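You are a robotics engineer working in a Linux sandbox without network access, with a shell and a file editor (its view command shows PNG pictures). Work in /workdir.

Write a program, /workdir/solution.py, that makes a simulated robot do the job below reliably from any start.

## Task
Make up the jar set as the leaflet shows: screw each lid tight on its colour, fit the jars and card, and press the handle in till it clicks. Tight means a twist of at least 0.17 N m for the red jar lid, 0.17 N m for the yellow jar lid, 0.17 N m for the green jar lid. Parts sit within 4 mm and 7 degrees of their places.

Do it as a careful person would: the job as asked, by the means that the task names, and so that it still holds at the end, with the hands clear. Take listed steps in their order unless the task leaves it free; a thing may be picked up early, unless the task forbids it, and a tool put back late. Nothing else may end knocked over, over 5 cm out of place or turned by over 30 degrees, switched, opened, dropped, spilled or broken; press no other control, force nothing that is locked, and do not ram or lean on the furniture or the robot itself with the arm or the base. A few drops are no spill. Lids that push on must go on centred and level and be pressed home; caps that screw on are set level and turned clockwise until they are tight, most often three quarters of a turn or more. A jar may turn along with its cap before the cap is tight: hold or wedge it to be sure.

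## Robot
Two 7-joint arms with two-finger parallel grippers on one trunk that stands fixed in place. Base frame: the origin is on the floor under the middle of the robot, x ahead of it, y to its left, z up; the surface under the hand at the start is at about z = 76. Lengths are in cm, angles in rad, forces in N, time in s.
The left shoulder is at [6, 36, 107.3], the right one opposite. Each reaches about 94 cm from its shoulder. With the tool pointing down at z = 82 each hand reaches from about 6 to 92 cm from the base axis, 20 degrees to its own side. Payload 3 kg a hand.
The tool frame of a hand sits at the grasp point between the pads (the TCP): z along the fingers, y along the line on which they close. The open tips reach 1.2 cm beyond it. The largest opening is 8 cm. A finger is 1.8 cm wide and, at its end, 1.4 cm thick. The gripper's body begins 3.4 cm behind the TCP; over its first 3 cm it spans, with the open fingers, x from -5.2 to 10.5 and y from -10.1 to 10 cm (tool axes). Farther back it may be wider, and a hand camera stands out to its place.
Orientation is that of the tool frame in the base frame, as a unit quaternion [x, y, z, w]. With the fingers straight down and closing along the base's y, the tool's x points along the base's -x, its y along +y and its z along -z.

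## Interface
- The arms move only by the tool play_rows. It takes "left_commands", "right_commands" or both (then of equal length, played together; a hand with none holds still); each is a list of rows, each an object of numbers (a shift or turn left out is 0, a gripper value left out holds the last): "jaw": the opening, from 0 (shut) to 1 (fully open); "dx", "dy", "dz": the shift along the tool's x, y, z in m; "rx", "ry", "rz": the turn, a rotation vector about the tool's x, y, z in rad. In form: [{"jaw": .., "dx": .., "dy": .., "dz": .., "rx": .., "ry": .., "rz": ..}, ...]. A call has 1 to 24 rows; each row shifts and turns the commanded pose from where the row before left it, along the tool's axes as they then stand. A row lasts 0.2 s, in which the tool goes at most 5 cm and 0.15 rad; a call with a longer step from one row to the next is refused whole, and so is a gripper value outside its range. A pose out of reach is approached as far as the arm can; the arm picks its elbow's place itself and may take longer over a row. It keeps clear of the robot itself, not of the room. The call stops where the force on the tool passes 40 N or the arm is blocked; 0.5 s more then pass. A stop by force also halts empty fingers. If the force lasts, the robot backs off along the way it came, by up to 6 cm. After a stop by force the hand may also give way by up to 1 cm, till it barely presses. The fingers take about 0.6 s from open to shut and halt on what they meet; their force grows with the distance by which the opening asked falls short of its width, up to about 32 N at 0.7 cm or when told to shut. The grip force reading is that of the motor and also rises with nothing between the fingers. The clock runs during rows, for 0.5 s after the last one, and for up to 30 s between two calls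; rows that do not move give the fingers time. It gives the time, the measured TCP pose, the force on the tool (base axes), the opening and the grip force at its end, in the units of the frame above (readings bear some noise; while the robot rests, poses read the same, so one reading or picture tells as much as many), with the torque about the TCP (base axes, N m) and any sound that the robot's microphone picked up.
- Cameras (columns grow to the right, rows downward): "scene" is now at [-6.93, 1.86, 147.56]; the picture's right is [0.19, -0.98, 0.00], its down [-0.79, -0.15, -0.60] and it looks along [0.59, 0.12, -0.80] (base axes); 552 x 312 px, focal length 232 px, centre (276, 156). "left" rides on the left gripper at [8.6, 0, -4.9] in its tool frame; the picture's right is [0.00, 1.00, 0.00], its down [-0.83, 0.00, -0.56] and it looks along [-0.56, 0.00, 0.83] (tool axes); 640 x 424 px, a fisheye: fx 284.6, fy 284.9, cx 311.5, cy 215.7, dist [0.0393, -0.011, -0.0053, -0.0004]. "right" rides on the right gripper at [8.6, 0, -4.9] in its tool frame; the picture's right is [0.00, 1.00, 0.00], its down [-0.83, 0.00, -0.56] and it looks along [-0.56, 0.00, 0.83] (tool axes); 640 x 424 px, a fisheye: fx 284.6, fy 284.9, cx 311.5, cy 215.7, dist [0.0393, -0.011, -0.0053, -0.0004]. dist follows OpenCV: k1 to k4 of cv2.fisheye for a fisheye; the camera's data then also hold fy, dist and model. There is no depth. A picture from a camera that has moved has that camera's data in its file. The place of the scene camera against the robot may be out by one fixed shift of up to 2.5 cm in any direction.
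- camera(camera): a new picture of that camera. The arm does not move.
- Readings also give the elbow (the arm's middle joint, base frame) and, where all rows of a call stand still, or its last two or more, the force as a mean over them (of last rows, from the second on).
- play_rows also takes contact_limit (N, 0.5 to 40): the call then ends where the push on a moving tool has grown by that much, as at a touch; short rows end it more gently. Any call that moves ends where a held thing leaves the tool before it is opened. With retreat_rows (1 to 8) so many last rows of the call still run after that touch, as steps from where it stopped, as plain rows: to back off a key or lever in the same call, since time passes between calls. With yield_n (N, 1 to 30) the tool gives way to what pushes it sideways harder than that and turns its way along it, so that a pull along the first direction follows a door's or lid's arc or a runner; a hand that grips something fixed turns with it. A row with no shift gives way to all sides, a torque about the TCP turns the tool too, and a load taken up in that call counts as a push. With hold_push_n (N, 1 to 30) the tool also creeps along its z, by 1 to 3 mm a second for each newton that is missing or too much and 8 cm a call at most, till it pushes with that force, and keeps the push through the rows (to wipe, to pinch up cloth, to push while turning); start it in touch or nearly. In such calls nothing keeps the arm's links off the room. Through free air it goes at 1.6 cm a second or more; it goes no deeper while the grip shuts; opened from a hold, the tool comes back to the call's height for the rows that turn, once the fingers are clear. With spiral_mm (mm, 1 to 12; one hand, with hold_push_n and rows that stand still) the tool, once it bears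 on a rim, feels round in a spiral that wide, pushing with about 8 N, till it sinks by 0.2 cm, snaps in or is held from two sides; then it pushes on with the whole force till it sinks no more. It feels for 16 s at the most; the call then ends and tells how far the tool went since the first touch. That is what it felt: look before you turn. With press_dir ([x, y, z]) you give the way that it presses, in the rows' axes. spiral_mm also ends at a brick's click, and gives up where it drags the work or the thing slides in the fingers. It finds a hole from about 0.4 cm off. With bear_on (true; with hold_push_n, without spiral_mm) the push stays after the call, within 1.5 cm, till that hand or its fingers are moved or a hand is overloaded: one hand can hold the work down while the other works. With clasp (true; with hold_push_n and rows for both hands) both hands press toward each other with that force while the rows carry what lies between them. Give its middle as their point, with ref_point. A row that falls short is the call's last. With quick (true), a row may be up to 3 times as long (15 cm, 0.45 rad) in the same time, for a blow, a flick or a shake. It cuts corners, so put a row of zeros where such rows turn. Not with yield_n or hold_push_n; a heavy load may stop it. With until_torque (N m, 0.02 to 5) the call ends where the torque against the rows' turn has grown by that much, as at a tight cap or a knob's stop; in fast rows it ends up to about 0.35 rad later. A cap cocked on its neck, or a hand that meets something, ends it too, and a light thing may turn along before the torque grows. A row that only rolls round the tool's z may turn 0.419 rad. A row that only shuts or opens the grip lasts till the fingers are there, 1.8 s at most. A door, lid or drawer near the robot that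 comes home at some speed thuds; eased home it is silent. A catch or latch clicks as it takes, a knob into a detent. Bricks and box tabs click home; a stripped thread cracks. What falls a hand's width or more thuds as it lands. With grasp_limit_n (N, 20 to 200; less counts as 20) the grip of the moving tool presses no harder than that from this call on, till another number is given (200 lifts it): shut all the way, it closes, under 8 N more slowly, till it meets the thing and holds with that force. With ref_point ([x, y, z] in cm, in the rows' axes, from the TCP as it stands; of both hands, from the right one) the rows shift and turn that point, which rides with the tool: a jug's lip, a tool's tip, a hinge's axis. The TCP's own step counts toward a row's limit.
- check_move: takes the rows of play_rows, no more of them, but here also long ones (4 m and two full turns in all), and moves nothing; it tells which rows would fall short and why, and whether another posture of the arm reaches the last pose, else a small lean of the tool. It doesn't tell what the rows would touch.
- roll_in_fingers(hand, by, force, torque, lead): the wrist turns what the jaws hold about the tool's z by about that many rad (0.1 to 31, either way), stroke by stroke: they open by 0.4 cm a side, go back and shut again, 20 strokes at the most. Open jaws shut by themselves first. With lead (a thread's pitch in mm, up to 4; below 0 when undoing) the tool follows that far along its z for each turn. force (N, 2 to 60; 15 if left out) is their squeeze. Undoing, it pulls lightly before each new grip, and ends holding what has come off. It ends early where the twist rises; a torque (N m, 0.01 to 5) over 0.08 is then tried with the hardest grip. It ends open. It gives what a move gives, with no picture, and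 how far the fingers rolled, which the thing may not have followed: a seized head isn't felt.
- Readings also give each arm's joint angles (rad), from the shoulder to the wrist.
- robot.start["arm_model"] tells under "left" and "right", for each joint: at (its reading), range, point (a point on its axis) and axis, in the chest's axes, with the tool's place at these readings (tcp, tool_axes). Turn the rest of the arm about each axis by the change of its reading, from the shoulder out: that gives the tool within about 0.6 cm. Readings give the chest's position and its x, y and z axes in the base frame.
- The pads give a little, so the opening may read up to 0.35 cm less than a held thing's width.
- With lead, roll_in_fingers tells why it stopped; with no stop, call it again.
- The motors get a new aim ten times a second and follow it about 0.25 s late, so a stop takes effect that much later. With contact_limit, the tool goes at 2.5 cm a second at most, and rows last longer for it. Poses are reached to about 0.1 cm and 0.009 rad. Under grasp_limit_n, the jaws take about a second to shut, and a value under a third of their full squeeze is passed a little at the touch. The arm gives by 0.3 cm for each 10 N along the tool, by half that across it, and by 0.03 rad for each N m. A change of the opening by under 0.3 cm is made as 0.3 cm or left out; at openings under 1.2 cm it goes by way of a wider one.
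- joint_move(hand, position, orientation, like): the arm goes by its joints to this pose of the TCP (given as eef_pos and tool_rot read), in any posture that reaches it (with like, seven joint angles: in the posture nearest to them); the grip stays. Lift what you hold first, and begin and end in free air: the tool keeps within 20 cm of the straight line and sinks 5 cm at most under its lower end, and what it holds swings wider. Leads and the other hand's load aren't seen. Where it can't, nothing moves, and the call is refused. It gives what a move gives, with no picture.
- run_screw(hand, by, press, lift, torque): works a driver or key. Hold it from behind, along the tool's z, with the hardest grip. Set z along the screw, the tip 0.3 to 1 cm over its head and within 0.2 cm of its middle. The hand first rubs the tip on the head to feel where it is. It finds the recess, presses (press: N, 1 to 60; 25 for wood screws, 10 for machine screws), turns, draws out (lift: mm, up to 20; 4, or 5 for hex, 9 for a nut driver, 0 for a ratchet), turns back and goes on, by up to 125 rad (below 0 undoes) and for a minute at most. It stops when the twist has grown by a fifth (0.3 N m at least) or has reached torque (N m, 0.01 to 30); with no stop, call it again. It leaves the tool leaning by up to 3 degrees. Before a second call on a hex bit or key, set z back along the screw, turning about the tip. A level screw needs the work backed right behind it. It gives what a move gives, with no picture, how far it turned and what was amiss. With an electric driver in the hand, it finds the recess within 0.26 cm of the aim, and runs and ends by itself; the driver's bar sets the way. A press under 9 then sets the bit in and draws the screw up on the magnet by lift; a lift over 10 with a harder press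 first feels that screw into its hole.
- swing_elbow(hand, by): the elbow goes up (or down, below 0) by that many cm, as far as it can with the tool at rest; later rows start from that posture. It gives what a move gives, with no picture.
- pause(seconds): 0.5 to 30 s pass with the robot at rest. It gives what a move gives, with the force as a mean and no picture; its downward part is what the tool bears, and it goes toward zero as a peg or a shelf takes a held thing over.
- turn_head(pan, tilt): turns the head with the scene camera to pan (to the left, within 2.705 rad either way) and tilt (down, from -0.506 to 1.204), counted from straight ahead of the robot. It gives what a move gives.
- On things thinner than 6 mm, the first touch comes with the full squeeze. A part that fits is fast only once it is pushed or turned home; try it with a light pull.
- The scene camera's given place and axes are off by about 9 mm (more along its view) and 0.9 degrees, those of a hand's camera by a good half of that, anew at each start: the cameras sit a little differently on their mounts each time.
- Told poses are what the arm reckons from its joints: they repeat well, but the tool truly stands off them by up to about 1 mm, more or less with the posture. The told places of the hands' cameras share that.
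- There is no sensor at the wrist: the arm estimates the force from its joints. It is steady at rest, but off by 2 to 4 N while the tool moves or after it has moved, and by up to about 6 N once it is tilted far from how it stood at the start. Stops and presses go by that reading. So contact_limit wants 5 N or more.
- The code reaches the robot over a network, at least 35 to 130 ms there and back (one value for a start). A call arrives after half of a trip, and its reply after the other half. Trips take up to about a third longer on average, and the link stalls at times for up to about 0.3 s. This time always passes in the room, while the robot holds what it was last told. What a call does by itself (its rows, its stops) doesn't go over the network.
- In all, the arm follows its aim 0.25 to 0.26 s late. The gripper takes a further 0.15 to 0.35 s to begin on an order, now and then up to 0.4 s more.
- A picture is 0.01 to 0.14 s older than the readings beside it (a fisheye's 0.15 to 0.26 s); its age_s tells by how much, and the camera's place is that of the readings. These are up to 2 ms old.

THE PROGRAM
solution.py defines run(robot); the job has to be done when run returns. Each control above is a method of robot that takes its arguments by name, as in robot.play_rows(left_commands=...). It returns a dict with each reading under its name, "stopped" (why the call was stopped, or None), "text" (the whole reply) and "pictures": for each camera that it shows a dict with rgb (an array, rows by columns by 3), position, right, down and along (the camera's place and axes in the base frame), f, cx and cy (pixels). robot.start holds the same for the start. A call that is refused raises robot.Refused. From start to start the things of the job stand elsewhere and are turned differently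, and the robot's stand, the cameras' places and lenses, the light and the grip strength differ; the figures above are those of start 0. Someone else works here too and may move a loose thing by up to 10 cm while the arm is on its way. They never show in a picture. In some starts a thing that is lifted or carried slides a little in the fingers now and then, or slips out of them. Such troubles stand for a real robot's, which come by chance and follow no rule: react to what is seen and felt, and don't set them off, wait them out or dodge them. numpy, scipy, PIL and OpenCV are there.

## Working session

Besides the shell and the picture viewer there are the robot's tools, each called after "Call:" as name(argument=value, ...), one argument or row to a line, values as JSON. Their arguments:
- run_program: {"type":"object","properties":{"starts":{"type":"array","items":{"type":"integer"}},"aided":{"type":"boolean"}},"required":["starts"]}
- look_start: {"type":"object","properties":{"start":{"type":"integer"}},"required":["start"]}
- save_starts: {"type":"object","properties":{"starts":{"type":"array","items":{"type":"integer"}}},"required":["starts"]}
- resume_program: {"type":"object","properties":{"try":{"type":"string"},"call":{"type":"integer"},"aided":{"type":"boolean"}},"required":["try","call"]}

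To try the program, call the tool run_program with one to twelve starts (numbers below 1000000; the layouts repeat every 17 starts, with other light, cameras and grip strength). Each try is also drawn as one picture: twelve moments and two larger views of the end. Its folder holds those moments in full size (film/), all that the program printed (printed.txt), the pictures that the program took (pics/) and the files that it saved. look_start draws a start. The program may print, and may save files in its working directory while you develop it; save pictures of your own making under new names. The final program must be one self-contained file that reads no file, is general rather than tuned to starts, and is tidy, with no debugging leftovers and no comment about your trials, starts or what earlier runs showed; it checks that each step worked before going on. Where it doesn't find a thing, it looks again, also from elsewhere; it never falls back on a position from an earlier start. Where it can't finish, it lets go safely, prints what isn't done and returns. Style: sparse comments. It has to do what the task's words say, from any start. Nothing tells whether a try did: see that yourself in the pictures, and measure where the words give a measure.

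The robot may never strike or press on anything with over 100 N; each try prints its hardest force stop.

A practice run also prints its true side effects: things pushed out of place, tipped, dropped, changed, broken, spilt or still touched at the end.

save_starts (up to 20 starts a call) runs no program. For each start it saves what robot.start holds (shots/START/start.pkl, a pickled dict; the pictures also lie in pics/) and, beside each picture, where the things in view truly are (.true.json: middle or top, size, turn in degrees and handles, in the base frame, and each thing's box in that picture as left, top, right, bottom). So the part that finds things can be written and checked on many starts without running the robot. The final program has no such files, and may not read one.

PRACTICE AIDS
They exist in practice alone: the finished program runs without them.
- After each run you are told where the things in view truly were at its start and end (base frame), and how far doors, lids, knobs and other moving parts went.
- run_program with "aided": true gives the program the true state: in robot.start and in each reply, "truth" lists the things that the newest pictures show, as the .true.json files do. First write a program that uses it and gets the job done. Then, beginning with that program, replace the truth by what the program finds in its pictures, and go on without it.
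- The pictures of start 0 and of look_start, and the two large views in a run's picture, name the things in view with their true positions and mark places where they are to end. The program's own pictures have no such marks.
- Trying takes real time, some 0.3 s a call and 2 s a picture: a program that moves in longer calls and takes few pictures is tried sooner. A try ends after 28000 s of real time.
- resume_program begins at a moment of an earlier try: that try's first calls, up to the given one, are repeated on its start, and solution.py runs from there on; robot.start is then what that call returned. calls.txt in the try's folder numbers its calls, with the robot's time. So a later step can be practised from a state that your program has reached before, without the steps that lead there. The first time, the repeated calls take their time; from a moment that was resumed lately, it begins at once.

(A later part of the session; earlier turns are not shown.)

```bash
cd /workdir && cat src/g_job.py
```

```text
# ---------------------------------------------------------------- the job

LID_PUSH, TWIST_NOISE, FIRM_EXCESS = 12, 0.18, 0.9
CARD_HOPS = ((0, 0), (0.27, 0), (-0.27, 0), (0, 0.15), (0, -0.15))
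OVERHANG, RUB_LAG = 1.05, np.array([0.18, 0.18, 0.1])
TRIES = 12


class Job(Cell):
    """The steps of the leaflet."""

    # ------------------------------------------------------------ the carrier

    def courses(self, name, carrier):
        """The poses that a part goes through at the carrier, for each way round that it may go in."""
        part = PARTS[name]
        if name == 'card':
            steps = [shift(z=0.7) @ spin('x', 10) @ shift(z=z) for z in (1.5, -0.7, 8)]
            return carrier @ part.seat @ np.array([steps])
        if name.endswith('lid'):
            steps = [shift(z=2.2) @ spin('z', 45), *(spin('z', angle) for angle in (45, 22, 0, -22, -45))]
            return carrier @ part.seat @ attitudes(360, 180)[:, None] @ np.array(steps)
        return carrier @ part.seat @ part.turns[:, None] @ np.array([shift(z=3.2), np.eye(4)])

    def spared(self, name):
        """Lids and card go in closer to the set than its rough outline allows."""
        return ['carrier'] if name == 'card' or name.endswith('lid') else []

    def suits(self, name, carrier, most):
        """Whether the carrier would stand firm there, with the part in reach of its seat."""
        if tilt_of(carrier) > 3 or not self.on_board(carrier, grid((-PITCH, PITCH), (0,), (0,)), 2):
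            return False
        before = self.where['carrier']
        self.note('carrier', carrier)
        ways = self.ways(name, self.courses(name, carrier), self.spared(name))
        self.note('carrier', before)
        return bool(ways) and ways[0][0] < most

    def slides(self):
        """The free ways along which the carrier can be slid to a place on the board, shortest first."""
        now, others = self.where['carrier'], self.obstacles('carrier')
        level = flat(*now[:2, 3], BOARD_TOP, yaw_of(now))
        steps = grid(np.arange(-18, 19, 3), np.arange(-36, 37, 4), np.radians(np.arange(-150, 151, 25)))
        for step in steps[np.argsort(np.linalg.norm(steps * (1, 1, 12), axis=1))]:
            slide = slid(level, np.zeros(3), *step)
            if self.on_board(slide[-1], grid((-10, 10), (-5, 5), (0,))):
                room = CARRIER.bulk.gap(slide, others)
                if room[-1] > 2 and room.min() > min(room[0], 1) - 0.01:
                    yield slide[::3]

    def bring_carrier(self, name):
        """Slide the carrier to the nearest place that suits the part, if it doesn't stand at one."""
        for most in (4.5, 9):
            if self.suits(name, self.where['carrier'], most):
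                return
            for slide in self.slides():
                if self.suits(name, slide[-1], most - 1.5) and self.drag(slide):
                    return
        raise Trouble(f'no place for the carrier suits the {name}')

    def drag(self, slide):
        """Move the carrier through the poses, by a wall of its own or by a jar in it."""
        now = self.where['carrier']
        jars = [inside for name, inside in self.riders.items()
                if name.endswith('jar') and not (name == 'yellow jar' and 'card' in self.riders)]
        grips = [Grip(moved(jar, (0, 0, 5)), 5.05, 7.0, heading, cost=abs(jar[0, 3]) / 6)
                 for jar in jars for heading in (0, 180)] or WALL_GRIPS
        paths = np.array([np.array([now, *slide]) @ grip.pose for grip in grips])
        cost, arm, number = self.easiest(paths, grips[0].opening, self.obstacles('carrier'), [g.cost for g in grips])
        if cost > 7:
            return False
        print('   drag %.1f' % grips[number].pose[0, 3], arm.name, slide[-1][:2, 3] - now[:2, 3], round(yaw_of(slide[-1]) - yaw_of(now)))  #D
        self.grasp(arm, 'carrier', grips[number])
        self.move(arm, *(shift(z=0 if jars else 0.6) @ slide @ inv(arm.held)), step=1, turn=0.06)
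        if not jars:
            self.lower(arm, slide[-1])
        self.release(arm, 1.6, 7)
        self.note('carrier', slide[-1])
        self.inspect(arm, arm.pose)
        return True

    def inspect(self, arm, tool, sides=1):
        """Look at the set from beside the tool's pose, where hand and load hide little of it; gives the pictures."""
        carrier = self.where['carrier']
        turn = spin('z', wrap(yaw_of(carrier) - yaw_of(tool @ DOWN), 180))
        lifted = shift(*tool[:2, 3], max(tool[2, 3] + 7, 94)) @ turn @ shift(*-tool[:3, 3]) @ tool
        poses = np.array([arm.within_reach(shift(*aside * carrier[:3, 1]) @ lifted) for aside in (-9, 9)])
        cost = np.minimum(arm.strain(poses), 9) + self.cramp(poses, OPEN, self.obstacles(arm.load))
        cost += apart(poses, arm.pose) / 9 - np.abs((inv(carrier) @ poses)[:, 1, 3])
        views = [self.look_from(arm, pose) for pose in poses[np.argsort(cost)[:sides]]]
        if self.confirm('carrier', views):
            self.refit_riders(views)
        else:
            self.search('carrier')
        return views

    # ------------------------------------------------------------ fallen parts

    def stand_up(self, name):
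        """Set a fallen thing upright on a free place; a handle that lies awkwardly is first laid flat there."""
        places, grips = self.free_places(name), POST_GRIPS if name == 'handle' else None
        awkward = grips and not any(way[0] < 9 for way in self.ways(name, places[:, None], grips=grips)[:1])
        if awkward:
            places = self.free_places(name, HANDLE_FLAT)
        arm, number = self.take(name, places[:, None], grips=grips)
        self.set_down(arm, places[number])
        if awkward:
            raise Trouble('it is still lying', name)

    def raise_card(self):
        """A card is only taken by its faces: slide its foot over the board's front edge and tip it up there."""
        for _ in range(10):
            card = inv(self.board) @ self.where['card']
            level = abs(card[2, 1]) > 0.99 and card[2, 3] < 0.5
            print('   card at %.2f %.1f' % (card[0, 3] + BOARD_HALF[0], np.degrees(math.atan2(card[1, 2], card[0, 2]))), level)  #D
            overhang = -BOARD_HALF[0] - card[0, 3]
            if level and abs(overhang - OVERHANG) < 0.2 and card[0, 2] > 0.998:
                return self.lever_card(self.board @ shift(-BOARD_HALF[0], card[1, 3]), overhang)
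            self.slide_card(level)
            views = self.search('card')
            self.board = fit(BOARD, self.board, views, reach=0.15, turn=0.2).pose
        raise Trouble('it does not slide to the edge')

    def slide_card(self, level):
        """Slide the card towards the edge, foot first, or else away from whatever is next to it."""
        card, others = self.where['card'], self.obstacles('card')
        middle, turn = moved(card, CARD.middle), -math.atan2(*(inv(self.board) @ card)[1::-1, 2])
        brinks = moved(self.board, grid([CARD_HEIGHT / 2 - OVERHANG - BOARD_HALF[0]], np.arange(-27, 33, 1.5), [0]))
        brinks = np.insert(brinks, 0, brinks[0] + self.board[:3, 1] * ((middle - brinks[0]) @ self.board[:3, 1]), 0)
        brinks = brinks[hand(OPEN).gap([flat(*brink, 90) @ shift(z=1) @ DOWN for brink in brinks], others) > 1]
        steps = [np.append(way[:2], np.clip(turn, -1.6, 1.6)) for way in sorted(brinks - middle, key=np.linalg.norm)]
        slides = [slid(card, CARD.middle, *step + np.clip(step, -RUB_LAG, RUB_LAG)) for step in steps if level]
        pulls = [slid(card, CARD.middle, *step[:2], 0) for step in ring(4.5, 0, 12)[1:]]
        slides += sorted(pulls, key=lambda pull: 0.2 * pull[-1, 0, 3] - min(CARD.bulk.gap(pull[-1], others)[0], 3))
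        downhill = card[:3, 1] * np.sign(card[2, 1]) * (1, 1, 0)
        tips, opening = shift(*middle + downhill + (0, 0, 1.3)) @ attitudes(360, 30) @ DOWN, 2.6 * level
        for slide in slides:
            room = CARD.bulk.gap(slide, others)
            if room.min() > min(room[0], 0.5) - 0.1 and self.on_board(slide[-1], CARD.middle[None], 1):
                paths = slide @ inv(card) @ tips[:, None]
                cost, arm, number = self.easiest(shift(z=1) @ paths, opening, others)
                if cost < 7:
                    print('   slide', arm.name, '%.1f' % cost, slide[-1][:2, 3] - card[:2, 3], 'turn %.0f' % np.degrees(turn))  #D
                    self.rub(arm, paths[number, ::3], opening)
                    self.where['card'] = slide[-1]
                    return
        raise Trouble('there is no room to slide it')

    def lever_card(self, edge, overhang):
        """Press the overhang down and in with the side of the fingers, until the card stands against the board."""
        out = 0.35 - overhang
        corners = [shift(x - 0.9, 0, z + 1.3) for x, z in ((out, 3), (out, 0.5), (out + 0.05, -0.33), (-0.35, -0.28), (0.2, -0.5))]
        paths = edge @ np.array(corners) @ attitudes(360, 180)[:, None] @ DOWN
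        cost, arm, number = self.easiest(shift(z=1) @ paths, 0, self.obstacles('card'))
        if cost > 9:
            raise Trouble('there is no room to lever it up')
        above, touch, *path = paths[number]
        self.travel(arm, above, 0)
        self.move(arm, touch, step=1)
        arm.look(self.board)  #D
        self.move(arm, *path, step=0.1, contact_limit=9)
        print('   lever', (inv(edge) @ arm.pose)[:3, 3], (inv(edge) @ path[-1])[:3, 3])  #D
        arm.look(self.board)  #D
        self.move(arm, shift(*-0.5 * edge[:3, 0]) @ arm.aim, step=0.05)
        arm.look(self.board)  #D
        self.move(arm, shift(z=6) @ arm.aim, step=1)
        arm.rest()
        self.where['card'] = edge @ flat(-0.15, 0, -0.9, -90) @ spin('x', -3)

    def nudge_card(self):
        """Push a card off the end wall of its slot."""
        seat = self.seat('card')
        high = np.sign(self.where['card'][2, 0] * (self.where['card'][:3, 0] @ seat[:3, 0]))
        top = moved(inv(seat) @ self.where['card'], grid((-3, 3), (0,), (CARD_HEIGHT,)))[:, 2].max()
        paths = np.array([[seat @ shift(x * high, -0.2, top) @ spin('x', 10) @ shift(z=1.2) @ turn @ DOWN for x in (1.3, 0.6)]
                          for turn in attitudes(360, 180)])
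        _, arm, number = self.easiest(paths, 0, self.obstacles('carrier', 'card'))
        self.rub(arm, paths[number], 0)
        self.verify(arm, 'card', seat)

    # ------------------------------------------------------------ the steps

    def pick(self, name):
        """Get a part into a hand that can fit it; gives the arm and the number of the part's course."""
        for arm in self.arms:
            if arm.load == name:
                tools = self.courses(name, self.where['carrier']) @ inv(arm.held)
                others = self.obstacles(name, *self.spared(name))
                cost = (arm.strain(tools) + self.cramp(tools, arm.grip.width + 0.8, others)).max(1)
                if cost.min() < 12 and arm.grip not in POST_GRIPS:
                    return arm, cost.argmin()
                self.stow(arm)
        if tilt_of(self.where[name]) > 35 and not name.endswith('lid'):
            self.raise_card() if name == 'card' else self.stand_up(name)
        self.bring_carrier(name)
        if name == 'handle':
            # Once held, the handle hides the sockets.
            courses = self.courses(name, self.where['carrier'])
            for _, arm, grip, _, number in self.ways(name, courses)[:1]:
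                self.inspect(arm, shift(z=-3) @ courses[number, 1] @ grip.pose, 2)
        arm, number = self.take(name, self.courses(name, self.where['carrier']), self.spared(name))
        if name == 'handle':
            self.bring_inboard(arm)
        return arm, number

    def bring_inboard(self, arm):
        """The holder stands by the table's edge: carry the handle in over the board before lifting it high."""
        inward = -self.board[:3, 1] * np.sign((inv(self.board) @ arm.aim)[1, 3])
        way = np.array([shift(*inward * far) @ shift(z=3) @ arm.aim for far in range(0, 15)])
        body = hand(arm.width) + HANDLE.bulk.at(arm.held)
        free = (body.gap(way, self.obstacles('handle', 'holder')) > 1) & (arm.strain(way) < 6)
        self.move(arm, way[0], way[np.cumprod(free[1:]).sum()], step=1.5)

    def fetch(self, name):
        """Bring a part above its seat; gives the arm and the part's course."""
        arm, number = self.pick(name)
        course = self.courses(name, np.eye(4))[number]
        for attempt in range(3):
            before = self.where['carrier']
            views = self.inspect(arm, before @ course[0] @ inv(arm.held))
            carrier = self.where['carrier']
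            self.check_load(arm, views[0])
            self.travel(arm, carrier @ course[0] @ inv(arm.held))
            views.append(arm.look(self.board))
            self.check_load(arm, views[-1])
            if self.confirm('carrier', views[-1:], wide=False) is not False or attempt and apart(before, carrier) < 0.3:
                self.note('carrier', carrier)
                self.confirm('carrier', views, wide=False)
                return arm, self.where['carrier'] @ course
        raise Trouble('the carrier is not where it was seen')

    def verify(self, arm, name, pose):
        """Make sure that a part which was let go at this pose sits in its seat."""
        self.where[name] = pose
        views = self.inspect(arm, shift(z=-5) @ arm.pose)
        if name == 'card':
            fits = self.seat_matches(name, views)
            found = self.accept(name, views, fits[:1], fits[1:])
        else:
            found = self.confirm(name, views, STANDING)
        if not found:
            self.search(name)
        if not self.in_seat(name):
            raise Trouble('it does not sit in its place')

    def fit_jar(self, name):
        if self.in_seat(name):
            return
        arm, course = self.fetch(name)
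        if not self.feel_in(arm, course[1], 3.2, 0.5, HOPS[:5]):
            raise Trouble('it does not go into its pocket')
        self.release(arm, 1.6, 5)
        self.verify(arm, name, course[1])

    def screw_lid(self, name):
        jar = name.replace('lid', 'jar')
        if self.in_seat(name, 0.8):
            arm, number = self.take(name, self.courses(name, self.where['carrier']), self.spared(name))
            heading = yaw_of(self.courses(name, self.where['carrier'])[number, 0])
        else:
            arm, course = self.fetch(name)
            heading = yaw_of(course[0])
            if not self.feel_in(arm, flat(*moved(self.where[jar], (0, 0, LID_ON)), heading), 1.2, 0.35):
                raise Trouble('it does not sit down on the neck')
        arm.load, neck, axis = None, self.where[jar][2, 3], (arm.pose @ arm.held)[:2, 3]
        for total in range(0, 1080, 90):
            self.where[name] = flat(*axis, neck + max(LID_ON - THREAD * total / 360, LID_TIGHT), heading)
            if total or abs(wrap(yaw_of(arm.pose @ arm.held) - heading)) > 10:
                arm.jaws(6)
                arm.rest()
                self.move(arm, self.where[name] @ arm.grip.pose)
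                self.shut(arm, name, arm.grip.width)
            if self.stroke(arm, name, shift(*axis)):
                self.release(arm, 1.1, 6)
                return self.verify(arm, name, flat(*axis, neck + LID_TIGHT))
        raise Trouble('it does not get tight', name)

    def stroke(self, arm, name, axis):
        """Turn a gripped lid by up to a quarter; tells whether it is tight.

        A push holds the carrier still, so that the twist can rise well clear of the reading's noise.
        What it exceeds the usual reading by, beyond that noise, is summed over the last steps.
        """
        start, angle, press, rise, excess = arm.aim, 0, 0.4, 0.0, 0.0

        def tool(angle, press):
            return axis @ flat(0, 0, -press - THREAD * angle / 360, -angle) @ inv(axis) @ start
        self.move(arm, tool(0, press), step=0.2)
        while excess < FIRM_EXCESS and angle < (105 if excess else 88):
            angle += 2.5 if excess else 7 if rise > 0.1 else 11
            press = np.clip(press + (LID_PUSH - arm.push) / 50, 0.15, 0.9)
            if self.move(arm, tool(angle, press), turn=0.09):
                raise Trouble('the hand met something', name)
            rise = arm.torque - np.median(arm.twists[-45:])
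            excess = max(excess + rise - TWIST_NOISE, 0)
            arm.twists.append(arm.torque)
            screwlog(self, arm, name, angle)  #D
        if excess < FIRM_EXCESS:
            self.move(arm, tool(angle, 0), step=0.25)
            return False
        # Without the push, the jar turns back with its lid to the middle of its play.
        self.move(arm, tool(angle - 1, 0), tool(angle - 4.5, 0), step=0.25, turn=0.02)
        return True

    def fit_card(self, name):
        if self.in_seat(name):
            return
        if self.in_seat(name, 1.2, 0.8, 20):
            return self.nudge_card()
        arm, course = self.fetch(name)
        if not self.feel_in(arm, course[1], 2.2, 0.78, CARD_HOPS):
            # The camera has the card edge-on, so the block has to set it straight again.
            self.stow(arm)
            raise Trouble('it does not go into its slot')
        self.release(arm, 0.6, 7)
        self.verify(arm, name, self.seat(name))

    def fit_handle(self, name):
        if self.in_seat(name, 1.0):
            arm, _ = self.take(name, self.where[name][None, None])
        else:
            self.link.heard = ''
            arm, course = self.fetch(name)
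            if not self.feel_in(arm, course[1], 3.2, 0.9):
                raise Trouble('it does not go into its sockets')
        seat = shift(z=self.seat(name)[2, 3] - self.where[name][2, 3]) @ self.where[name]
        for force in (15, 25, 36):
            if 'snap' not in self.link.heard:
                short = self.lower(arm, seat, 2.0, force)
                print('   pressed', force, '%.2f' % short, self.link.heard)  #D
        self.release(arm, 2, 4)
        if 'snap' not in self.link.heard:
            top = seat @ shift(z=HANDLE_HEIGHT + 1.2) @ flat(0, 0, 0, yaw_of(inv(seat) @ arm.aim @ DOWN)) @ DOWN
            self.move(arm, shift(z=1.5) @ top, opening=0)
            self.move(arm, shift(z=-2.2) @ top, step=0.3, contact_limit=40)
            self.release(arm, 2, 3)
        self.verify(arm, name, seat)
        if 'snap' not in self.link.heard:
            raise Trouble('it has not clicked')

    def persist(self, step, name):
        """Try a step until it works, unless its part stays out of sight."""
        unseen = 0
        for attempt in range(TRIES):
            try:
                for needed in ('carrier', name):
                    if needed not in self.where:
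                        self.search(needed)
                step(name)
                self.riders[name] = inv(self.where['carrier']) @ self.where[name]
                return True
            except Trouble as trouble:
                print(f'{name}: {trouble}')
                self.recover(name, attempt, trouble.lost)
            unseen += 'carrier' not in self.where or name not in self.where
            if unseen > 3:
                break
        return False

    def recover(self, name, attempt, lost):
        try:
            for arm in self.arms:
                if arm.load == 'carrier':
                    arm.load, lost = None, 'carrier'
                if not arm.load and arm.pose[2, 3] < 93:
                    arm.rest()
                    self.release(arm, max(1, 3 - arm.width), 5)
                if arm.wound:
                    self.park(arm)
                if arm.load and attempt % 3 == 2:
                    self.stow(arm)
            if lost:
                self.search(lost)
        except Trouble as trouble:
            print(f'{name}: {trouble}')

    def work(self):
        steps = [(self.fit_jar, f'{colour} jar') for colour in COLOURS]
        steps += [(self.screw_lid, f'{colour} lid') for colour in COLOURS]
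        for step, name in steps + [(self.fit_card, 'card'), (self.fit_handle, 'handle')]:
            if not self.persist(step, name):
                print(f'Not done: the {name} and what follows it.')
                break
        for arm in self.arms:
            try:
                if arm.load:
                    self.stow(arm)
                self.park(arm)
            except Trouble as trouble:
                print(f'The {arm.name} hand is not clear: {trouble}')


def run(robot):
    Job(robot).work()
```

```bash
cd /workdir && cat src/f_cell.py
```

```text
# ---------------------------------------------------------------- the work cell

SURVEY = {'left': ((-4, 12, 102, 75), (-6, 20, 104, 0), (-4, 32, 101, -85), (-3, 24, 97, -160)),
          'right': ((-4, -4, 102, -60), (-6, -10, 104, 0), (-4, -20, 101, 90), (-3, -10, 97, 165))}
SURVEY_SHIFTS = ((0, 0), (4, 7), (2, -7))
HOPS = ((0, 0), (0, 0.15), (0, -0.15), (0.2, 0), (-0.2, 0), (0.18, 0.18), (-0.18, -0.18), (0.18, -0.18), (-0.18, 0.18))


class Cell:
    """What is known of the table, and the looking and moving that every step needs.

    where holds the pose of each thing that has been found; riders, in the carrier's frame, those that are fitted.
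    """

    def __init__(self, robot):
        self.link = Link(robot)
        self.arms = [Arm(self.link, name) for name in ('left', 'right')]
        self.board = rough_board([View(picture, camera_pose(picture)) for picture in robot.start['pictures'].values()])
        self.where, self.riders, self.calibrated = {}, {}, False
        self.survey_shifts = itertools.cycle(SURVEY_SHIFTS)

    def things(self, *but):
        but = (*but, *self.riders) if 'carrier' in but else but
        return sum((PARTS[name].shape.bulk.at(pose) for name, pose in self.where.items() if name not in but), Solid())

    def obstacles(self, *but):
        return self.things(*but) + BACKDROP.at(self.board)

    def shape(self, name):
        if name == 'carrier' and self.riders:
            return CARRIER.bearing([(PARTS[rider].shape, inside) for rider, inside in self.riders.items()])
        return PARTS[name].shape

    def note(self, name, pose):
        self.where[name] = pose
        if name in self.riders:
            self.riders[name] = inv(self.where['carrier']) @ pose
        elif name == 'carrier':
            self.where.update({rider: pose @ inside for rider, inside in self.riders.items()})

    def seat(self, name):
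        return self.where['carrier'] @ PARTS[name].seat

    def in_seat(self, name, rise=0.3, play=0.35, lean=7):
        off = inv(self.seat(name)) @ self.where[name]
        held = any(arm.load == name for arm in self.arms)
        return not held and np.abs(off[:2, 3]).max() < play and -0.3 < off[2, 3] < rise and tilt_of(off) < lean

    def on_board(self, poses, points, margin=0.0):
        return (np.abs(moved(inv(self.board) @ poses, points)[..., :2]) < BOARD_HALF - margin).all((-1, -2))

    # ------------------------------------------------------------ moving

    def other(self, arm):
        return self.arms[arm is self.arms[0]]

    def move(self, arm, *goals, **options):
        stopped = arm.go(*goals, **options)
        if arm.load:
            self.note(arm.load, arm.pose @ arm.held)
            if arm.width < 0.4 * arm.grip.width or 'left the tool' in (stopped or ''):
                lost, arm.load = arm.load, None
                raise Trouble('it slipped from the fingers', lost)
        return stopped

    def route(self, arm, start, goal):
        """The way over everything from one pose to another."""
        if apart(start, goal) < 1.5 and np.linalg.norm(rotvec(inv(start) @ goal)) < 0.1:
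            return [goal]
        body = hand(OPEN) + (PARTS[arm.load].shape.bulk.at(arm.held) if arm.load else Solid())
        others = self.obstacles(arm.load) + CLUTTER.at(self.board)
        for height in np.arange(min(start[2, 3], goal[2, 3], 107), 108):
            ends = [shift(z=max(height - pose[2, 3], 0)) @ pose for pose in (start, goal)]
            if body.gap(ends + arm.line(*ends, 2.5, 0.2), others).min() > 1.5:
                break
        return [*ends, goal]

    def travel(self, arm, goal, opening=None):
        self.park(self.other(arm))
        for _ in range(2):
            stopped = self.move(arm, *self.route(arm, arm.aim, goal), opening=opening)
            arm.rest()
            if stopped:
                raise Trouble(f'the {arm.name} arm was stopped on its way')
            if apart(arm.pose, goal) < 0.5 and np.linalg.norm(rotvec(inv(arm.pose) @ goal)) < 0.04:
                return
        raise Trouble(f'the {arm.name} arm does not get there')

    def park(self, arm):
        if not arm.parked:
            self.move(arm, *self.route(arm, arm.aim, arm.home))
            arm.rest()
        if arm.wound:
            arm.unwind()
        if not arm.parked:
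            raise Trouble(f'the {arm.name} arm does not get out of the way')

    # ------------------------------------------------------------ looking

    def look_from(self, arm, pose):
        self.travel(arm, arm.within_reach(pose))
        return arm.look(self.board)

    def look_round(self, arm, point, headings, height):
        """Pictures of a point from the given headings, past the load if there is one."""
        poses = [arm.within_reach(flat(*point[:2], height, heading) @ shift(-4, 9 if arm.load else 0) @ DOWN)
                 for heading in headings]
        poses.sort(key=lambda pose: abs(arm.twist(pose) - arm.twist(arm.aim)))
        return [self.look_from(arm, pose) for pose in poses]

    def survey(self):
        """Look over the whole board, from other places each time, and find what is missing."""
        middle = self.board[:2, 3] + next(self.survey_shifts)
        groups = [[self.look_from(arm, flat(*middle + (x, y), z, yaw) @ DOWN) for x, y, z, yaw in SURVEY[arm.name]]
                  for arm in self.arms]
        views = sum(groups, [])
        if not self.calibrated:
            for group in groups:
                seat_by_pads(group)
            self.board = fit(BOARD, rough_board(views), views, reach=1.2, turn=2).pose
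            self.calibrate(groups)
            self.calibrated = all([self.find(name, views) for name in ('carrier', 'holder')])
            self.calibrate(groups)
            self.where.clear()
        for name in PARTS:
            if name not in self.where:
                self.find(name, views)
        check(self, 'found', *self.where)  #D
        return views

    def calibrate(self, groups):
        views = sum(groups, [])
        level = [(PARTS[name].shape, pose) for name, pose in self.where.items() if tilt_of(pose) < 1]
        for arm, seat in zip(self.arms, calibrate(groups, [(BOARD, self.board), *level])):
            arm.seat = seat
        self.board = fit(BOARD, self.board, views, reach=0.4, turn=1).pose
        for view in views:
            view.balance(self.board)

    def match(self, name, views, start, free=PLANAR, wide=True):
        """Fit a thing right at a pose or, where that does clearly better, a little off it."""
        shape, others = self.shape(name), self.things(name)
        seen, starts = fit(shape, start, views, free, 0.12, 0.6, others), [start] * wide
        if wide and name == 'carrier':
            step, _ = climb(lambda steps: likeness(shape, about(start, shape.middle, steps), views),
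                            (0.7, 0.7, 0, 0, 0, 0.12))
            starts.append(about(start, shape.middle, step))
        seen = max([seen] + [fit(shape, pose, views, free, 0.6, 6, others) for pose in starts],
                   key=lambda other: other.count * 1.1 + 1 if other is seen else other.count)
        seen.looks = likeness(shape, seen.pose[None], views, others)[0]
        check(self, 'confirm', name, seen=seen, start=start)  #D
        return seen

    def seat_matches(self, name, views):
        """Fits for a part in its seat, or not quite down in it."""
        if PARTS[name].seat is None or 'carrier' not in self.where:
            return []
        offs = [np.eye(4)] + [shift(z=0.6) @ spin('y', angle) for angle in ((0, -12, 12) if name == 'card' else (0,))]
        return [self.match(name, views, self.seat(name) @ off, LEANING) for off in offs]

    def stand_matches(self, name, views):
        """The fit for a part in its stand, with its front to the robot."""
        if STANDS.get(name) not in self.where:
            return []
        poses = self.where[STANDS[name]] @ shift(z=GROOVE_FLOOR) @ attitudes(360, 180)
        return [self.match(name, views, poses[poses[:, 0, 1].argmax()])]

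    def loose_matches(self, name, views, near):
        spots = moved(self.board, grid(np.arange(-22, 16), np.arange(-44, 55), (0,)))
        spots[:, 2] = ground(self.board, spots)
        if near is not None:
            spots = spots[np.linalg.norm(spots[:, :2] - near[:2, 3], axis=1) < (30 if name == 'handle' else 20)]
        if name == 'card':
            spots = spots[self.on_board(np.eye(4), spots[:, None], -0.5)]
        if name in WOODEN:
            wood = self.things(name, *(other for other in PARTS if other not in WOODEN))
            spots = spots[~Solid(wood.frames, wood.halves + (1, 1, 5)).holds(spots)]
        shape = self.shape(name)
        guesses = [resting_poses(shape, views, spots, rests) for rests in PARTS[name].rests]
        if name == 'handle':
            guesses.append(handle_poses(views, spots, self.obstacles(name)))
        return [seen for poses in guesses if (seen := find(shape, views, poses, self.things(name)))]

    def accept(self, name, views, likely, others=()):
        """Note the best of the fits, favouring the likely ones; tells whether any is sure."""
        seen = max((seen for seen in (*likely, *others) if seen.sure()), default=None,
                   key=lambda seen: seen.merit() * (1.2 if seen in likely else 1))
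        if seen:
            self.note(name, seen.pose @ FLIP if self.misread(name, seen.pose, views) else seen.pose)
        return bool(seen)

    def find(self, name, views, near=None):
        """Look for a thing anywhere in the views, or near a pose."""
        if name in STANDS and near is not None:
            self.find(STANDS[name], views, near)
        return self.accept(name, views, self.stand_matches(name, views),
                           self.seat_matches(name, views) + self.loose_matches(name, views, near))

    def misread(self, name, pose, views):
        return name.endswith('jar') and tilt_of(pose) > 45 and wrong_way_up(pose, views)

    def confirm(self, name, views, free=PLANAR, wide=True):
        """Refit a thing near its known place; tells whether it is there, or None if the views don't show."""
        seen = self.match(name, views, self.where[name], free, wide)
        if seen.sure() and not self.misread(name, seen.pose, views):
            self.note(name, seen.pose)
            return True
        return None if seen.visible < max(12, len(self.shape(name).edges) / 16) else False

    def refit_riders(self, views):
        """See where the fitted parts stand within the play of their seats."""
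        for name in self.riders:
            start = self.where[name].copy()
            start[:3, 3] = self.seat(name)[:3, 3]
            seen = fit(PARTS[name].shape, start, views, PLANAR, 0.14, 2.5, self.things(name))
            check(self, 'refit', name, seen=seen, start=self.where[name])  #D
            if seen.count >= 9 and seen.share > 0.45 and apart(seen.pose, start) < 0.3:
                self.note(name, seen.pose)

    def search(self, name):
        """Find a thing again that is not where it was; gives the pictures."""
        near = self.where.get(name)
        if near is not None:
            arm = min(self.arms, key=lambda arm: (not arm.load, np.linalg.norm(near[:3, 3] - arm.shoulder)))
            height = 106 if 'handle' in (name, arm.load) else 99
            views = self.look_round(arm, near[:3, 3], arm.easy_heading(near) + np.array([-110, 0, 110]), height)
            if self.find(name, views, near):
                check(self, 'refound', name)  #D
                return views
            if arm.load:
                raise Trouble(f'the {name} is not in sight')
            del self.where[name]
        views = self.survey()
        if name not in self.where:
            raise Trouble(f'the {name} is not to be seen')
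        return views

    def check_load(self, arm, view):
        """See how the load sits in the fingers; it may have slid down or tipped in them."""
        if arm.grip.free is None:
            return
        shape, before = PARTS[arm.load].shape, view.tool @ arm.held
        starts = np.array([shift(z=-drop) @ before for drop in np.arange(0, 3.8, 0.25)])
        fits = [fit(shape, start, [view], arm.grip.free, 0.5, 4, axes=view.tool)
                for start in (before, starts[likeness(shape, starts, [view]).argmax()])]
        seen = fits[fits[1].count > 1.1 * fits[0].count + 1]
        check(self, 'load', arm.load, seen=seen, start=before)  #D
        if seen.count >= 8 and seen.share > 0.5:
            ways = moved(seen.pose, shape.edges[:, 0]) - moved(before, shape.edges[:, 0])
            drop = ways.mean(0) * (0, 0, 1)
            if np.abs(ways - drop).max() > 0.2:
                arm.held = inv(view.tool) @ seen.pose
            elif abs(drop[2]) > 0.15:
                arm.held = inv(view.tool) @ shift(*drop) @ before
            self.note(arm.load, arm.pose @ arm.held)

    # ------------------------------------------------------------ taking and putting

    def cramp(self, poses, opening, others):
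        """How tight the room is for a hand at the poses; infinite where it doesn't fit."""
        body, each = hand(opening), poses.reshape(-1, 4, 4)
        gap = body.gap(each, others)
        fits = (gap > 0.15) & (body.gap(each, FLOORS.at(self.board)) > 0.15) & (tilt_of(each @ DOWN) < 62)
        return np.where(fits, 5 * ramp(-gap, -2, 0) ** 2, np.inf).reshape(poses.shape[:-2])

    def easiest(self, paths, opening, others, extra=0.0):
        """Of several paths for a tool, the one that comes easiest to either arm: its cost, the arm and its number."""
        room = self.cramp(paths, opening, others)
        costs = np.array([(arm.strain(paths) + room).max(1) + extra + 0.3 * arm.parked for arm in self.arms])
        index, number = np.unravel_index(costs.argmin(), costs.shape)
        return costs.min(), self.arms[index], number

    def ways(self, name, courses, but=(), grips=None):
        """The ways to take a thing and put it through one of the courses of poses, best first.

        Their costs count from the easiest way of taking it at all.
        """
        part, found, least = PARTS[name], [], np.inf
        starts = self.where[name] @ part.turns
        around, ahead = self.obstacles(name), self.obstacles(name, *but)
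        for grip in grips or part.grips:
            takes = (starts @ grip.pose)[:, None] @ np.array([np.eye(4), shift(z=-part.standoff)])
            puts = courses @ grip.pose
            rooms = self.cramp(takes, grip.opening, around).max(1), self.cramp(puts, grip.width + 0.8, ahead).max(1)
            for arm in self.arms:
                taking = rooms[0] + arm.strain(takes).max(1) + grip.cost
                least = min(least, taking.min())
                cost = taking[:, None] + rooms[1] + arm.strain(puts).max(1) + 0.3 * arm.parked
                cost += np.abs(arm.twist(takes[:, :1]) - arm.twist(puts[:, 0])) / 200
                found += [(cost[i, j], arm, grip, starts[i], j) for i, j in np.argwhere(np.isfinite(cost))]
        return sorted(((cost - least, *way) for cost, *way in found), key=lambda way: way[0])

    def take(self, name, courses, but=(), grips=None):
        """Pick up a thing so that it can go through one of the courses; gives the arm and the course's number."""
        ways = self.ways(name, courses, but, grips)
        for cost, arm, grip, start, number in ways[:4] + [way for way in ways[4:] if way[1] is not ways[0][1]][:3]:
            above = start @ grip.pose @ shift(z=-PARTS[name].standoff)
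            self.park(self.other(arm))
            if arm.wound:
                self.park(arm)
            if arm.can_pass([above, start @ grip.pose, above, *courses[number] @ grip.pose]):
                break
            print('   cannot pass', arm.name, cost)  #D
        else:
            raise Trouble(f'no way to take the {name} to its place')
        print('   way', name, arm.name, '%.1f' % cost, 'grip', list(grips or PARTS[name].grips).index(grip), 'twist %.0f %.0f' % (arm.twist(above), arm.twist(courses[number][0] @ grip.pose)))  #D
        self.where[name], views = start, []
        if name in STANDS and tilt_of(start) < 45:
            sides = yaw_of(start) + np.array([-90, 90])
            side = sides[np.abs(wrap(sides - arm.easy_heading(start))).argmin()]
            views = self.look_round(arm, moved(flat(*start[:3, 3], side), (-5, 0, 0)), [side], max(above[2, 3] + 4, 92))
        self.grasp(arm, name, grip, views)
        return arm, number

    def grasp(self, arm, name, grip, views=()):
        """Come down on a thing, checking that it is still there, and shut the fingers on it."""
        back = shift(z=-PARTS[name].standoff)
        self.travel(arm, self.where[name] @ grip.pose @ back, grip.opening)
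        if not self.confirm(name, [*views, arm.look(self.board)]):
            raise Trouble(f'the {name} is not where it was seen', name)
        tool = self.where[name] @ grip.pose
        self.move(arm, tool @ back, tool @ shift(z=-4), step=2)
        if self.move(arm, tool, step=1, contact_limit=9):
            raise Trouble('the fingers met something', name)
        self.shut(arm, name, grip.width)
        arm.load, arm.grip = name, grip
        arm.held = shift(*(inv(arm.pose) @ tool)[:3, 3] * (1, 0, 1)) @ inv(grip.pose)

    def shut(self, arm, name, width):
        arm.jaws(0)
        if not 0.5 * width < arm.width or abs(arm.width - width) > 0.4:
            raise Trouble(f'the fingers closed to {arm.width} cm', name)

    def release(self, arm, gap, rise):
        arm.load = None
        arm.jaws(arm.width + gap)
        self.move(arm, arm.aim @ shift(z=-rise), step=1.5)
        arm.rest()

    def lower(self, arm, place, beyond=0.8, limit=7):
        """Bring the load down to its place; gives the height above it at which it was stopped."""
        self.move(arm, place @ shift(z=-beyond) @ inv(arm.held), step=0.2, contact_limit=limit)
        return (inv(place) @ arm.pose @ arm.held)[2, 3]

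    def feel_in(self, arm, place, lift, slack, hops=HOPS):
        """Lower the load into an opening, trying a little to the side each time it lands on the rim."""
        for hop in hops:
            self.move(arm, place @ shift(*hop, lift) @ inv(arm.held), step=1)
            arm.rest()
            short = self.lower(arm, place @ shift(*hop))
            print('   short %.2f' % short, hop, self.link.heard)  #D
            if short > slack and arm.grip.free:
                self.check_load(arm, arm.look(self.board))
                short = (inv(place) @ self.where[arm.load])[2, 3]
            if -0.6 < short < slack:
                return True
            self.move(arm, shift(*max(lift - short, 0.5) * place[:3, 2]) @ arm.aim, step=1)
            if short < 0:
                break
        return False

    def free_places(self, name, attitude=np.eye(4)):
        """Poses on the board with room round them, near the thing and well in from the edges."""
        spots = moved(self.board, grid(np.arange(-10, 8.1, 3), np.arange(-24, 33, 3), (0,)))
        places = np.concatenate([shift(*spot) @ attitudes(360, 30, attitude) for spot in spots])
        shape = PARTS[name].shape
        places = places[self.on_board(places, shape.edges[:, 0], 1)]
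        cost = apart(places, self.where[name]) + 10 * np.maximum(5 - shape.bulk.gap(places, self.obstacles(name)), 0)
        return places[np.argsort(cost + 2 * np.maximum(np.abs(places[:, 0, 3] - self.board[0, 3]) - 4, 0))[:120]]

    def set_down(self, arm, place, stand=None):
        name = arm.load
        self.travel(arm, shift(z=2.5) @ place @ inv(arm.held))
        view = arm.look(self.board)
        self.check_load(arm, view)
        if stand:
            inside = inv(self.where[stand]) @ place
            self.confirm(stand, [view])
            place = self.where[stand] @ inside
        if not (stand and self.feel_in(arm, place, 2.5, 0.8)):
            self.move(arm, shift(z=2.5) @ place @ inv(arm.held), step=1)
            arm.rest()
            self.move(arm, shift(z=-4.5) @ arm.aim, step=0.2, contact_limit=7)
        self.release(arm, 1.2, 5)
        self.where[name] = place

    def stow(self, arm):
        """Put the load down safely: in its stand, or on a free place of the board."""
        name = arm.load
        stand = STANDS[name] if STANDS.get(name) in self.where and arm.grip not in POST_GRIPS else None
        places = self.where[stand] @ shift(z=GROOVE_FLOOR) @ attitudes(360, 180) if stand else self.free_places(name)
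        tools = places @ inv(arm.held)
        cost = arm.strain(tools) + self.cramp(tools, arm.grip.width + 1.2, self.obstacles(name))
        self.set_down(arm, places[(cost + apart(tools, arm.pose) / 10).argmin()], stand)

    def rub(self, arm, path, opening):
        """Press the fingertips on something at the first pose of the path, and draw it along the rest."""
        self.travel(arm, shift(z=2.5) @ path[0], opening)
        touched = self.move(arm, shift(z=-1) @ path[0], step=0.3, contact_limit=5)
        if touched:
            self.move(arm, *shift(z=arm.pose[2, 3] - path[0][2, 3]) @ path, step=0.4, turn=0.06, hold_push_n=6 + 2 * opening)
            print('   rubbed', arm.pose[:3, 3] - path[-1][:3, 3], arm.push)  #D
        self.move(arm, arm.aim @ shift(z=-5), step=1.5)
        arm.rest()
```

```bash
cd /workdir && cat src/a_geom.py src/d_arm.py src/e_parts.py dev/dbg.py dev/rec.py
```

```text
"""Make up the jar set: jars into the carrier, lids screwed on, card fitted, handle pressed home.

Lengths are in cm and poses are 4 x 4 matrices in the base frame.
"""
import copy
import itertools
import math

import cv2
import numpy as np
from scipy.spatial.transform import Rotation

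TABLE = 76.0
BOARD_TOP = TABLE + 0.9
BOARD_HALF = np.array([14.5, 37.0])
COLOURS = ('red', 'yellow', 'green')


class Trouble(Exception):
    """A step did not work out; lost names a thing that is not where it was taken to be."""

    def __init__(self, sign, lost=None):
        super().__init__(sign)
        self.lost = lost


# ---------------------------------------------------------------- poses

def shift(x=0.0, y=0.0, z=0.0):
    pose = np.eye(4)
    pose[:3, 3] = x, y, z
    return pose


def motion(v):
    """Poses from rows of (shift, rotation vector)."""
    v = np.asarray(v, float)
    pose = np.zeros(v.shape[:-1] + (4, 4))
    pose[..., :3, :3] = Rotation.from_rotvec(v[..., 3:].reshape(-1, 3)).as_matrix().reshape(v.shape[:-1] + (3, 3))
    pose[..., :3, 3] = v[..., :3]
    pose[..., 3, 3] = 1
    return pose


def spin(axis, degrees):
    v = np.zeros(6)
    v[3 + 'xyz'.index(axis)] = math.radians(degrees)
    return motion(v)


def rotvec(pose):
    return Rotation.from_matrix(pose[..., :3, :3]).as_rotvec()


def inv(pose):
    return np.linalg.inv(pose)


def turned(pose, vectors):
    return np.asarray(vectors, float) @ np.swapaxes(pose[..., :3, :3], -1, -2)


def moved(pose, points):
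    return turned(pose, points) + (pose[..., None, :3, 3] if pose.ndim > 2 else pose[:3, 3])


def yaw_of(pose):
    return np.degrees(np.arctan2(pose[..., 1, 0] - pose[..., 0, 1], pose[..., 0, 0] + pose[..., 1, 1]))


def tilt_of(pose):
    return np.degrees(np.arccos(np.clip(pose[..., 2, 2], -1, 1)))


def wrap(degrees, period=360.0):
    return (degrees + period / 2) % period - period / 2


def flat(x, y, z, yaw=0.0):
    return shift(x, y, z) @ spin('z', yaw)


def apart(a, b):
    return np.linalg.norm(a[..., :3, 3] - b[..., :3, 3], axis=-1)


DOWN = spin('y', 180)


# ---------------------------------------------------------------- arms

OPEN = 8.0


class Link:
    """The robot, its latest readings and the sounds that it has reported."""

    def __init__(self, robot):
        self.robot, self.reading, self.heard = robot, robot.start, ''

    def call(self, control, **arguments):
        try:
            reply = getattr(self.robot, control)(**arguments)
        except self.robot.Refused as refusal:
            raise Trouble(f'{control} was refused: {refusal}') from None
        if 'left_eef_pos' in reply:
            self.reading = reply
        self.heard += ''.join(line for line in reply['text'].splitlines() if line.startswith('heard'))
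        return reply


def rows_through(start, poses):
    steps = inv(np.array([start, *poses[:-1]])) @ np.array(poses)
    return [dict(zip(('dx', 'dy', 'dz', 'rx', 'ry', 'rz'), map(float, (*step[:3, 3] / 100, *rotvec(step))))) for step in steps]


class Arm:
    """An arm with its gripper and camera. Its aim is the pose that the rows so far have asked for."""

    def __init__(self, link, name):
        self.link, self.name = link, name
        self.side = 1 if name == 'left' else -1
        self.shoulder = np.add(link.reading['chest position'], (6, 36 * self.side, 0))
        self.home = flat(36, 46 * self.side, 108) @ DOWN
        self.aim, self.plain = self.pose, self.joints
        self.mount, self.seat = inv(self.pose) @ camera_pose(link.reading['pictures'][name]), np.eye(4)
        self.load, self.held, self.grip = None, None, None
        self.twists = [0.25] * 3

    @property
    def pose(self):
        pose = shift(*self.link.reading[f'{self.name}_eef_pos'])
        pose[:3, :3] = Rotation.from_quat(self.link.reading[f'{self.name}_tool_rot']).as_matrix()
        return pose

    @property
    def width(self):
        return self.link.reading[f'{self.name}_grip_width']

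    @property
    def joints(self):
        return list(self.link.reading[f'{self.name}_joint angles'])

    @property
    def parked(self):
        return apart(self.pose, self.home) < 2

    @property
    def wound(self):
        """Whether the arm has drifted into a twisted posture."""
        return abs(self.joints[2]) > 1.5 or abs(self.joints[4]) > 1.7 or self.joints[5] < 0

    @property
    def torque(self):
        """The twist against a clockwise turn, in N m."""
        return self.link.reading[f'{self.name}_ft_torque'][2]

    @property
    def push(self):
        return self.link.reading[f'{self.name}_contact_force'][2]

    def easy_heading(self, poses):
        """The heading of the hand with the wrist in the middle of its range."""
        way = poses[..., :2, 3] - 21 * poses[..., :2, 2] - self.shoulder[:2]
        return np.degrees(np.arctan2(way[..., 1], way[..., 0])) - 45 * self.side

    def twist(self, poses):
        return wrap(yaw_of(poses @ DOWN) - self.easy_heading(poses))

    def strain(self, poses):
        """How awkward the poses are for this arm; infinite where it can't take them."""
        way = poses[..., :3, 3] - 21 * poses[..., :3, 2] - self.shoulder
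        axial = np.sum(way * poses[..., :3, 2], -1)
        radial = np.sqrt(np.maximum(np.sum(way ** 2, -1) - axial ** 2, 0))
        spare, twist = 71.7 - np.hypot(axial, radial - 8.8), np.abs(self.twist(poses))
        out = np.linalg.norm(way[..., :2], axis=-1)
        span = np.hypot(out - 8.8, way[..., 2])
        forearm = np.arcsin(np.minimum((span ** 2 + 476) / (78.6 * span), 1)) + np.arctan2(way[..., 2], out - 8.8) - 0.21
        bend = forearm - np.arctan2(np.sum(way[..., :2] * poses[..., :2, 2], -1) / out, -poses[..., 2, 2])
        cost = 3 * ramp(-spare, -6, -1) ** 2 + 3 * ramp(twist, 110, 155) ** 2 + twist / 300 + ramp(-spare, -40, 0)
        cost += 8 * ramp(-bend, -0.35, 0.35) ** 1.5
        return np.where((spare > 0.7) & (twist < 160) & (span > 20) & (bend > -0.35), cost, np.inf)

    def within_reach(self, pose):
        way = pose[:2, 3] - self.shoulder[:2]
        return shift(*way * (np.clip(np.linalg.norm(way), 32, 75) / np.linalg.norm(way) - 1)) @ pose

    def line(self, start, end, step=3.5, turn=0.13):
        """Poses along a straight line, turning the way that the wrist can."""
        ends = np.array([start, end])
        headings = self.easy_heading(ends) + self.twist(ends)
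        leans = [rotvec(spin('z', -heading) @ pose @ DOWN) for heading, pose in zip(headings, ends)]
        a, b = np.column_stack([ends[:, :3, 3], headings, leans])
        angle = abs(math.radians(b[3] - a[3])) + np.linalg.norm(b[4:] - a[4:])
        count = math.ceil(max(apart(start, end) / step, angle / turn, 1))
        return [flat(*v[:4]) @ motion([0, 0, 0, *v[4:]]) @ DOWN for v in np.linspace(a, b, count + 1)[1:]]

    def path(self, goals, *pace):
        return [pose for a, b in zip([self.aim, *goals], goals) for pose in self.line(a, b, *pace)]

    def can_pass(self, goals):
        rows = rows_through(self.aim, self.path(goals, 100, 1.4))[:24]
        return 'every row is in reach' in self.link.call('check_move', **{f'{self.name}_commands': rows})

    def go(self, *goals, step=3.5, turn=0.13, opening=None, **options):
        """Move through the goals; gives the reason if the move was stopped."""
        poses = self.path(goals, step, turn)
        rows = rows_through(self.aim, poses)
        if opening is not None:
            rows[0]['jaw'] = opening / OPEN
        for first in range(0, len(rows), 24):
            stopped = self.link.call('play_rows', **{f'{self.name}_commands': rows[first:first + 24]}, **options)['stopped']
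            if stopped:
                self.aim = self.pose
                return stopped
        self.aim = poses[-1]
        return None

    def unwind(self):
        self.link.call('joint_move', hand=self.name, position=self.home[:3, 3].tolist(),
                       orientation=Rotation.from_matrix(self.home[:3, :3]).as_quat().tolist(), like=self.plain)
        self.rest()

    def jaws(self, opening):
        self.link.call('play_rows', **{f'{self.name}_commands': [{'jaw': min(opening / OPEN, 1.0)}]})

    def rest(self):
        """Let the arm come to rest in free air, and count further moves from where it truly is."""
        self.link.call('pause', seconds=0.5)
        self.aim = self.pose

    def look(self, board):
        picture = self.link.call('camera', camera=self.name)['pictures'][self.name]
        return View(picture, self.pose @ self.mount, self.seat, self.pose, self.width).balance(board)


# ---------------------------------------------------------------- parts

class Grip:
    """A way to hold a part: the tool's pose in the part's frame, and the opening before and while holding.

    free tells along and about which of the tool's axes the hand's camera can see the part shift.
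    """

    def __init__(self, point, width, opening, heading=0, lean=0, cost=0.0, free=(0.3, 0, 1, 0, 0.5, 0)):
        self.pose = flat(*point, heading) @ DOWN @ spin('y', lean)
        self.width, self.opening, self.free = width, opening, free
        self.cost = cost + abs(lean) / 10


class Part:
    """A thing on the table.

    rests are the groups of attitudes in which it may be found, turns those that leave it the same,
    and seat is its place in the carrier.
    """

    def __init__(self, shape, rests, turns=attitudes(1, 1), grips=(), seat=None, standoff=7.0):
        self.shape, self.rests, self.turns = shape, rests, turns
        self.grips, self.seat, self.standoff = grips, seat, standoff


LYING = shift(z=JAR_HALF) @ spin('x', 90) @ shift(z=-JAR_HEIGHT / 2)
FLIP = shift(z=LABEL_MIDDLE) @ spin('x', 180) @ shift(z=-LABEL_MIDDLE)
HANDLE_FLAT = shift(z=0.9) @ spin('x', -90) @ shift(z=-HANDLE_HEIGHT / 2)
FACE_UP = spin('x', -90) @ shift(z=-CARD_HEIGHT / 2)
CARD_RESTS = [attitudes(360, 15, shift(z=z) @ FACE_UP) for z in (0.1, 1.8)]
CARD_RESTS += [np.concatenate([attitudes(360, 15, shift(z=z) @ spin('x', lean) @ turn @ FACE_UP) for turn in attitudes(360, 90)])
               for z, lean in ((1.2, 26), (2.0, 52), (2.5, 82))]

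JAR_GRIPS = [Grip((0, 0, 5), 5.05, 7.4, lean=lean) for lean in (0, -15, 15, -30, 30, -45, 45, 55)]
NECK_GRIPS = [Grip((0, 0, 7.15), 4.3, 6.4, heading, lean, 4, (0.3, 0, 1, 0, 0.5, 1))
              for heading in range(0, 90, 15) for lean in (0, -15)]
CARD_GRIPS = [Grip((x, 0, 4.7), 0.2, 2.4, heading, lean, abs(x) / 2, None)
              for x in (0, -1.6, 1.6) for heading in (0, 180) for lean in (0, -12, 12, 24)]
BAR_GRIPS = [Grip((0, 0, 12.2), 1.75, 4.6, lean=lean, free=(0, 0, 1, 0, 0.5, 0)) for lean in (0, -10, 12)]
POST_GRIPS = [Grip((x, -0.85, z), 0.78, 3.2, 90 * side, -lean * side, -lean / 10)
              for x in (-11.05, 11.05) for z in (8.2, 5.5) for side in (-1, 1) for lean in (35, 47, 58, 75, 90, 110)]
POST_GRIPS = [grip for grip in POST_GRIPS if hand(grip.opening).gap(grip.pose, HANDLE.bulk) > 0.1]
WALL_GRIPS = [Grip((x, 0, 2.4), 1.05, 3.5, heading) for x in (-PITCH / 2, PITCH / 2) for heading in (-90, 90)]
LID_ON, LID_TIGHT, THREAD = 6.6, 6.05, 0.4

PARTS = {
    'carrier': Part(CARRIER, [attitudes(360, 10)]),
    'holder': Part(HOLDER, [attitudes(180, 10)]),
    'block': Part(BLOCK, [attitudes(180, 15)]),
    'card': Part(CARD, CARD_RESTS, grips=CARD_GRIPS, seat=shift(0, SLOT_Y, FLOOR), standoff=6),
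    'handle': Part(HANDLE, [], attitudes(360, 180), BAR_GRIPS, shift(z=FLOOR), 6),
}
for index, colour in enumerate(COLOURS):
    pocket = shift((index - 1) * PITCH, 0, FLOOR)
    PARTS[f'{colour} jar'] = Part(JARS[colour], [np.concatenate([attitudes(90, 10), attitudes(360, 15, LYING)])],
                                  attitudes(360, 90), JAR_GRIPS + NECK_GRIPS, pocket)
    PARTS[f'{colour} lid'] = Part(LIDS[colour], [attitudes(1, 1)], attitudes(360, 15), [Grip((0, 0, 1.6), 4.95, 7.2)],
                                  pocket @ shift(z=LID_TIGHT), 8)
WOODEN = ('carrier', 'holder', 'block')
STANDS = {'card': 'block', 'handle': 'holder'}

# In the board's frame: what it rests on, the gifts and the leaflet behind it, and the space that loose things may fill.
FLOORS = BOARD.bulk + boxes((-30, 40, -60, 70, -5, -0.9))
BACKDROP = boxes((16.2, 37, 19, 41, -1, 12.8)) + boxes((0, 8, -31, 22, 0, 30)).at(shift(16.3, 0, -0.9) @ spin('y', 24))
CLUTTER = boxes((-25, 17, -50, 60, 0, JAR_HEIGHT))


np.set_printoptions(precision=2, suppress=True, linewidth=200)
NAMES = {'carrier': 'wooden jar carrier', 'card': 'whale card', 'handle': 'carrying handle', 'block': 'slotted block', 'holder': 'handle holder',
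         **{c + ' jar': c + ' sweet jar' for c in COLOURS}, **{c + ' lid': c + ' jar lid' for c in COLOURS}}
LOG = open('debug.txt', 'w')
_print = print
def print(*a):
    s = ' '.join(map(str, a)); LOG.write('[%d] %s\n' % (len(REC.log) - 1, s)); LOG.flush()
    if not s.startswith(' '): _print('[%d]' % (len(REC.log) - 1), s)
def error(name, pose):
    e = error_(name, pose)
    return e if e is None else '(%.2f %.2f %.2f %.1f %.1f)' % tuple(e)
def error_(name, pose):
    t = REC.truth.get(NAMES[name])
    if not t: return None
    mid = {'carrier': (0, -0.91, 1.5), 'card': (0, 0, 2.3), 'handle': (0, 0, 6.4), 'block': (0, 0, .85), 'holder': (0, 0, 1.05)}.get(name, (0, 0, 3.65) if 'jar' in name else (0, 0, .8))
    per = 90 if 'jar' in name else 360 if name in ('carrier', 'card') else 180
    return np.r_[moved(pose, np.array(mid, float)) - t['centre'], 0 if 'lid' in name else wrap(yaw_of(pose) - t['yaw'], per), tilt_of(pose) - t['tilt']]
def check(job, tag, *names, seen=None, start=None):
    for n in names:
        was = job.where[n] if start is None else start
        REC.log[-1][2].setdefault('notes', []).append((tag, n, was.copy(), seen and seen.pose, {k: v.copy() for k, v in job.where.items()}, job.board, [a.seat for a in job.arms], dict(job.riders)))
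        print('  ', tag, n, 'was', error(n, was), *(('fit', error(n, seen.pose), 'sh %.2f n %d lk %.2f' % (seen.share, seen.count, seen.looks)) if seen else ()))
def screwlog(job, arm, name, angle):
    r = job.link.reading
    print('   screw %.0f z %.2f F %.0f T %.2f' % (angle, arm.pose[2, 3], r[arm.name + '_contact_force'][2], arm.torque), job.link.heard)

import pickle as _pk
class Recorder:
    def __init__(s, robot):
        s._r = robot; s.Refused = robot.Refused; s.start = robot.start; s.log = [('start', {}, s.slim(robot.start))]; s.truth = {}
        s.note(robot.start)
    def note(s, o):
        for t in o.get('truth') or []: s.truth[t['name']] = t
    def slim(s, o):
        o = dict(o); o['pictures'] = {c: {k: v for k, v in p.items() if k != 'rgb'} for c, p in o.get('pictures', {}).items()}
        return o
    def __getattr__(s, name):
        f = getattr(s._r, name)
        def call(**kw):
            try: o = f(**kw)
            except s.Refused as e:
                s.log.append((name, kw, {'refused': str(e), 'pictures': {}})); raise
            s.log.append((name, kw, s.slim(o))); s.note(o)
            return o
        return call
_run = run
REC = None
def run(robot):
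    global REC
    REC = Recorder(robot)
    try: _run(REC)
    finally: _pk.dump(REC.log, open('log.pkl', 'wb'))
```

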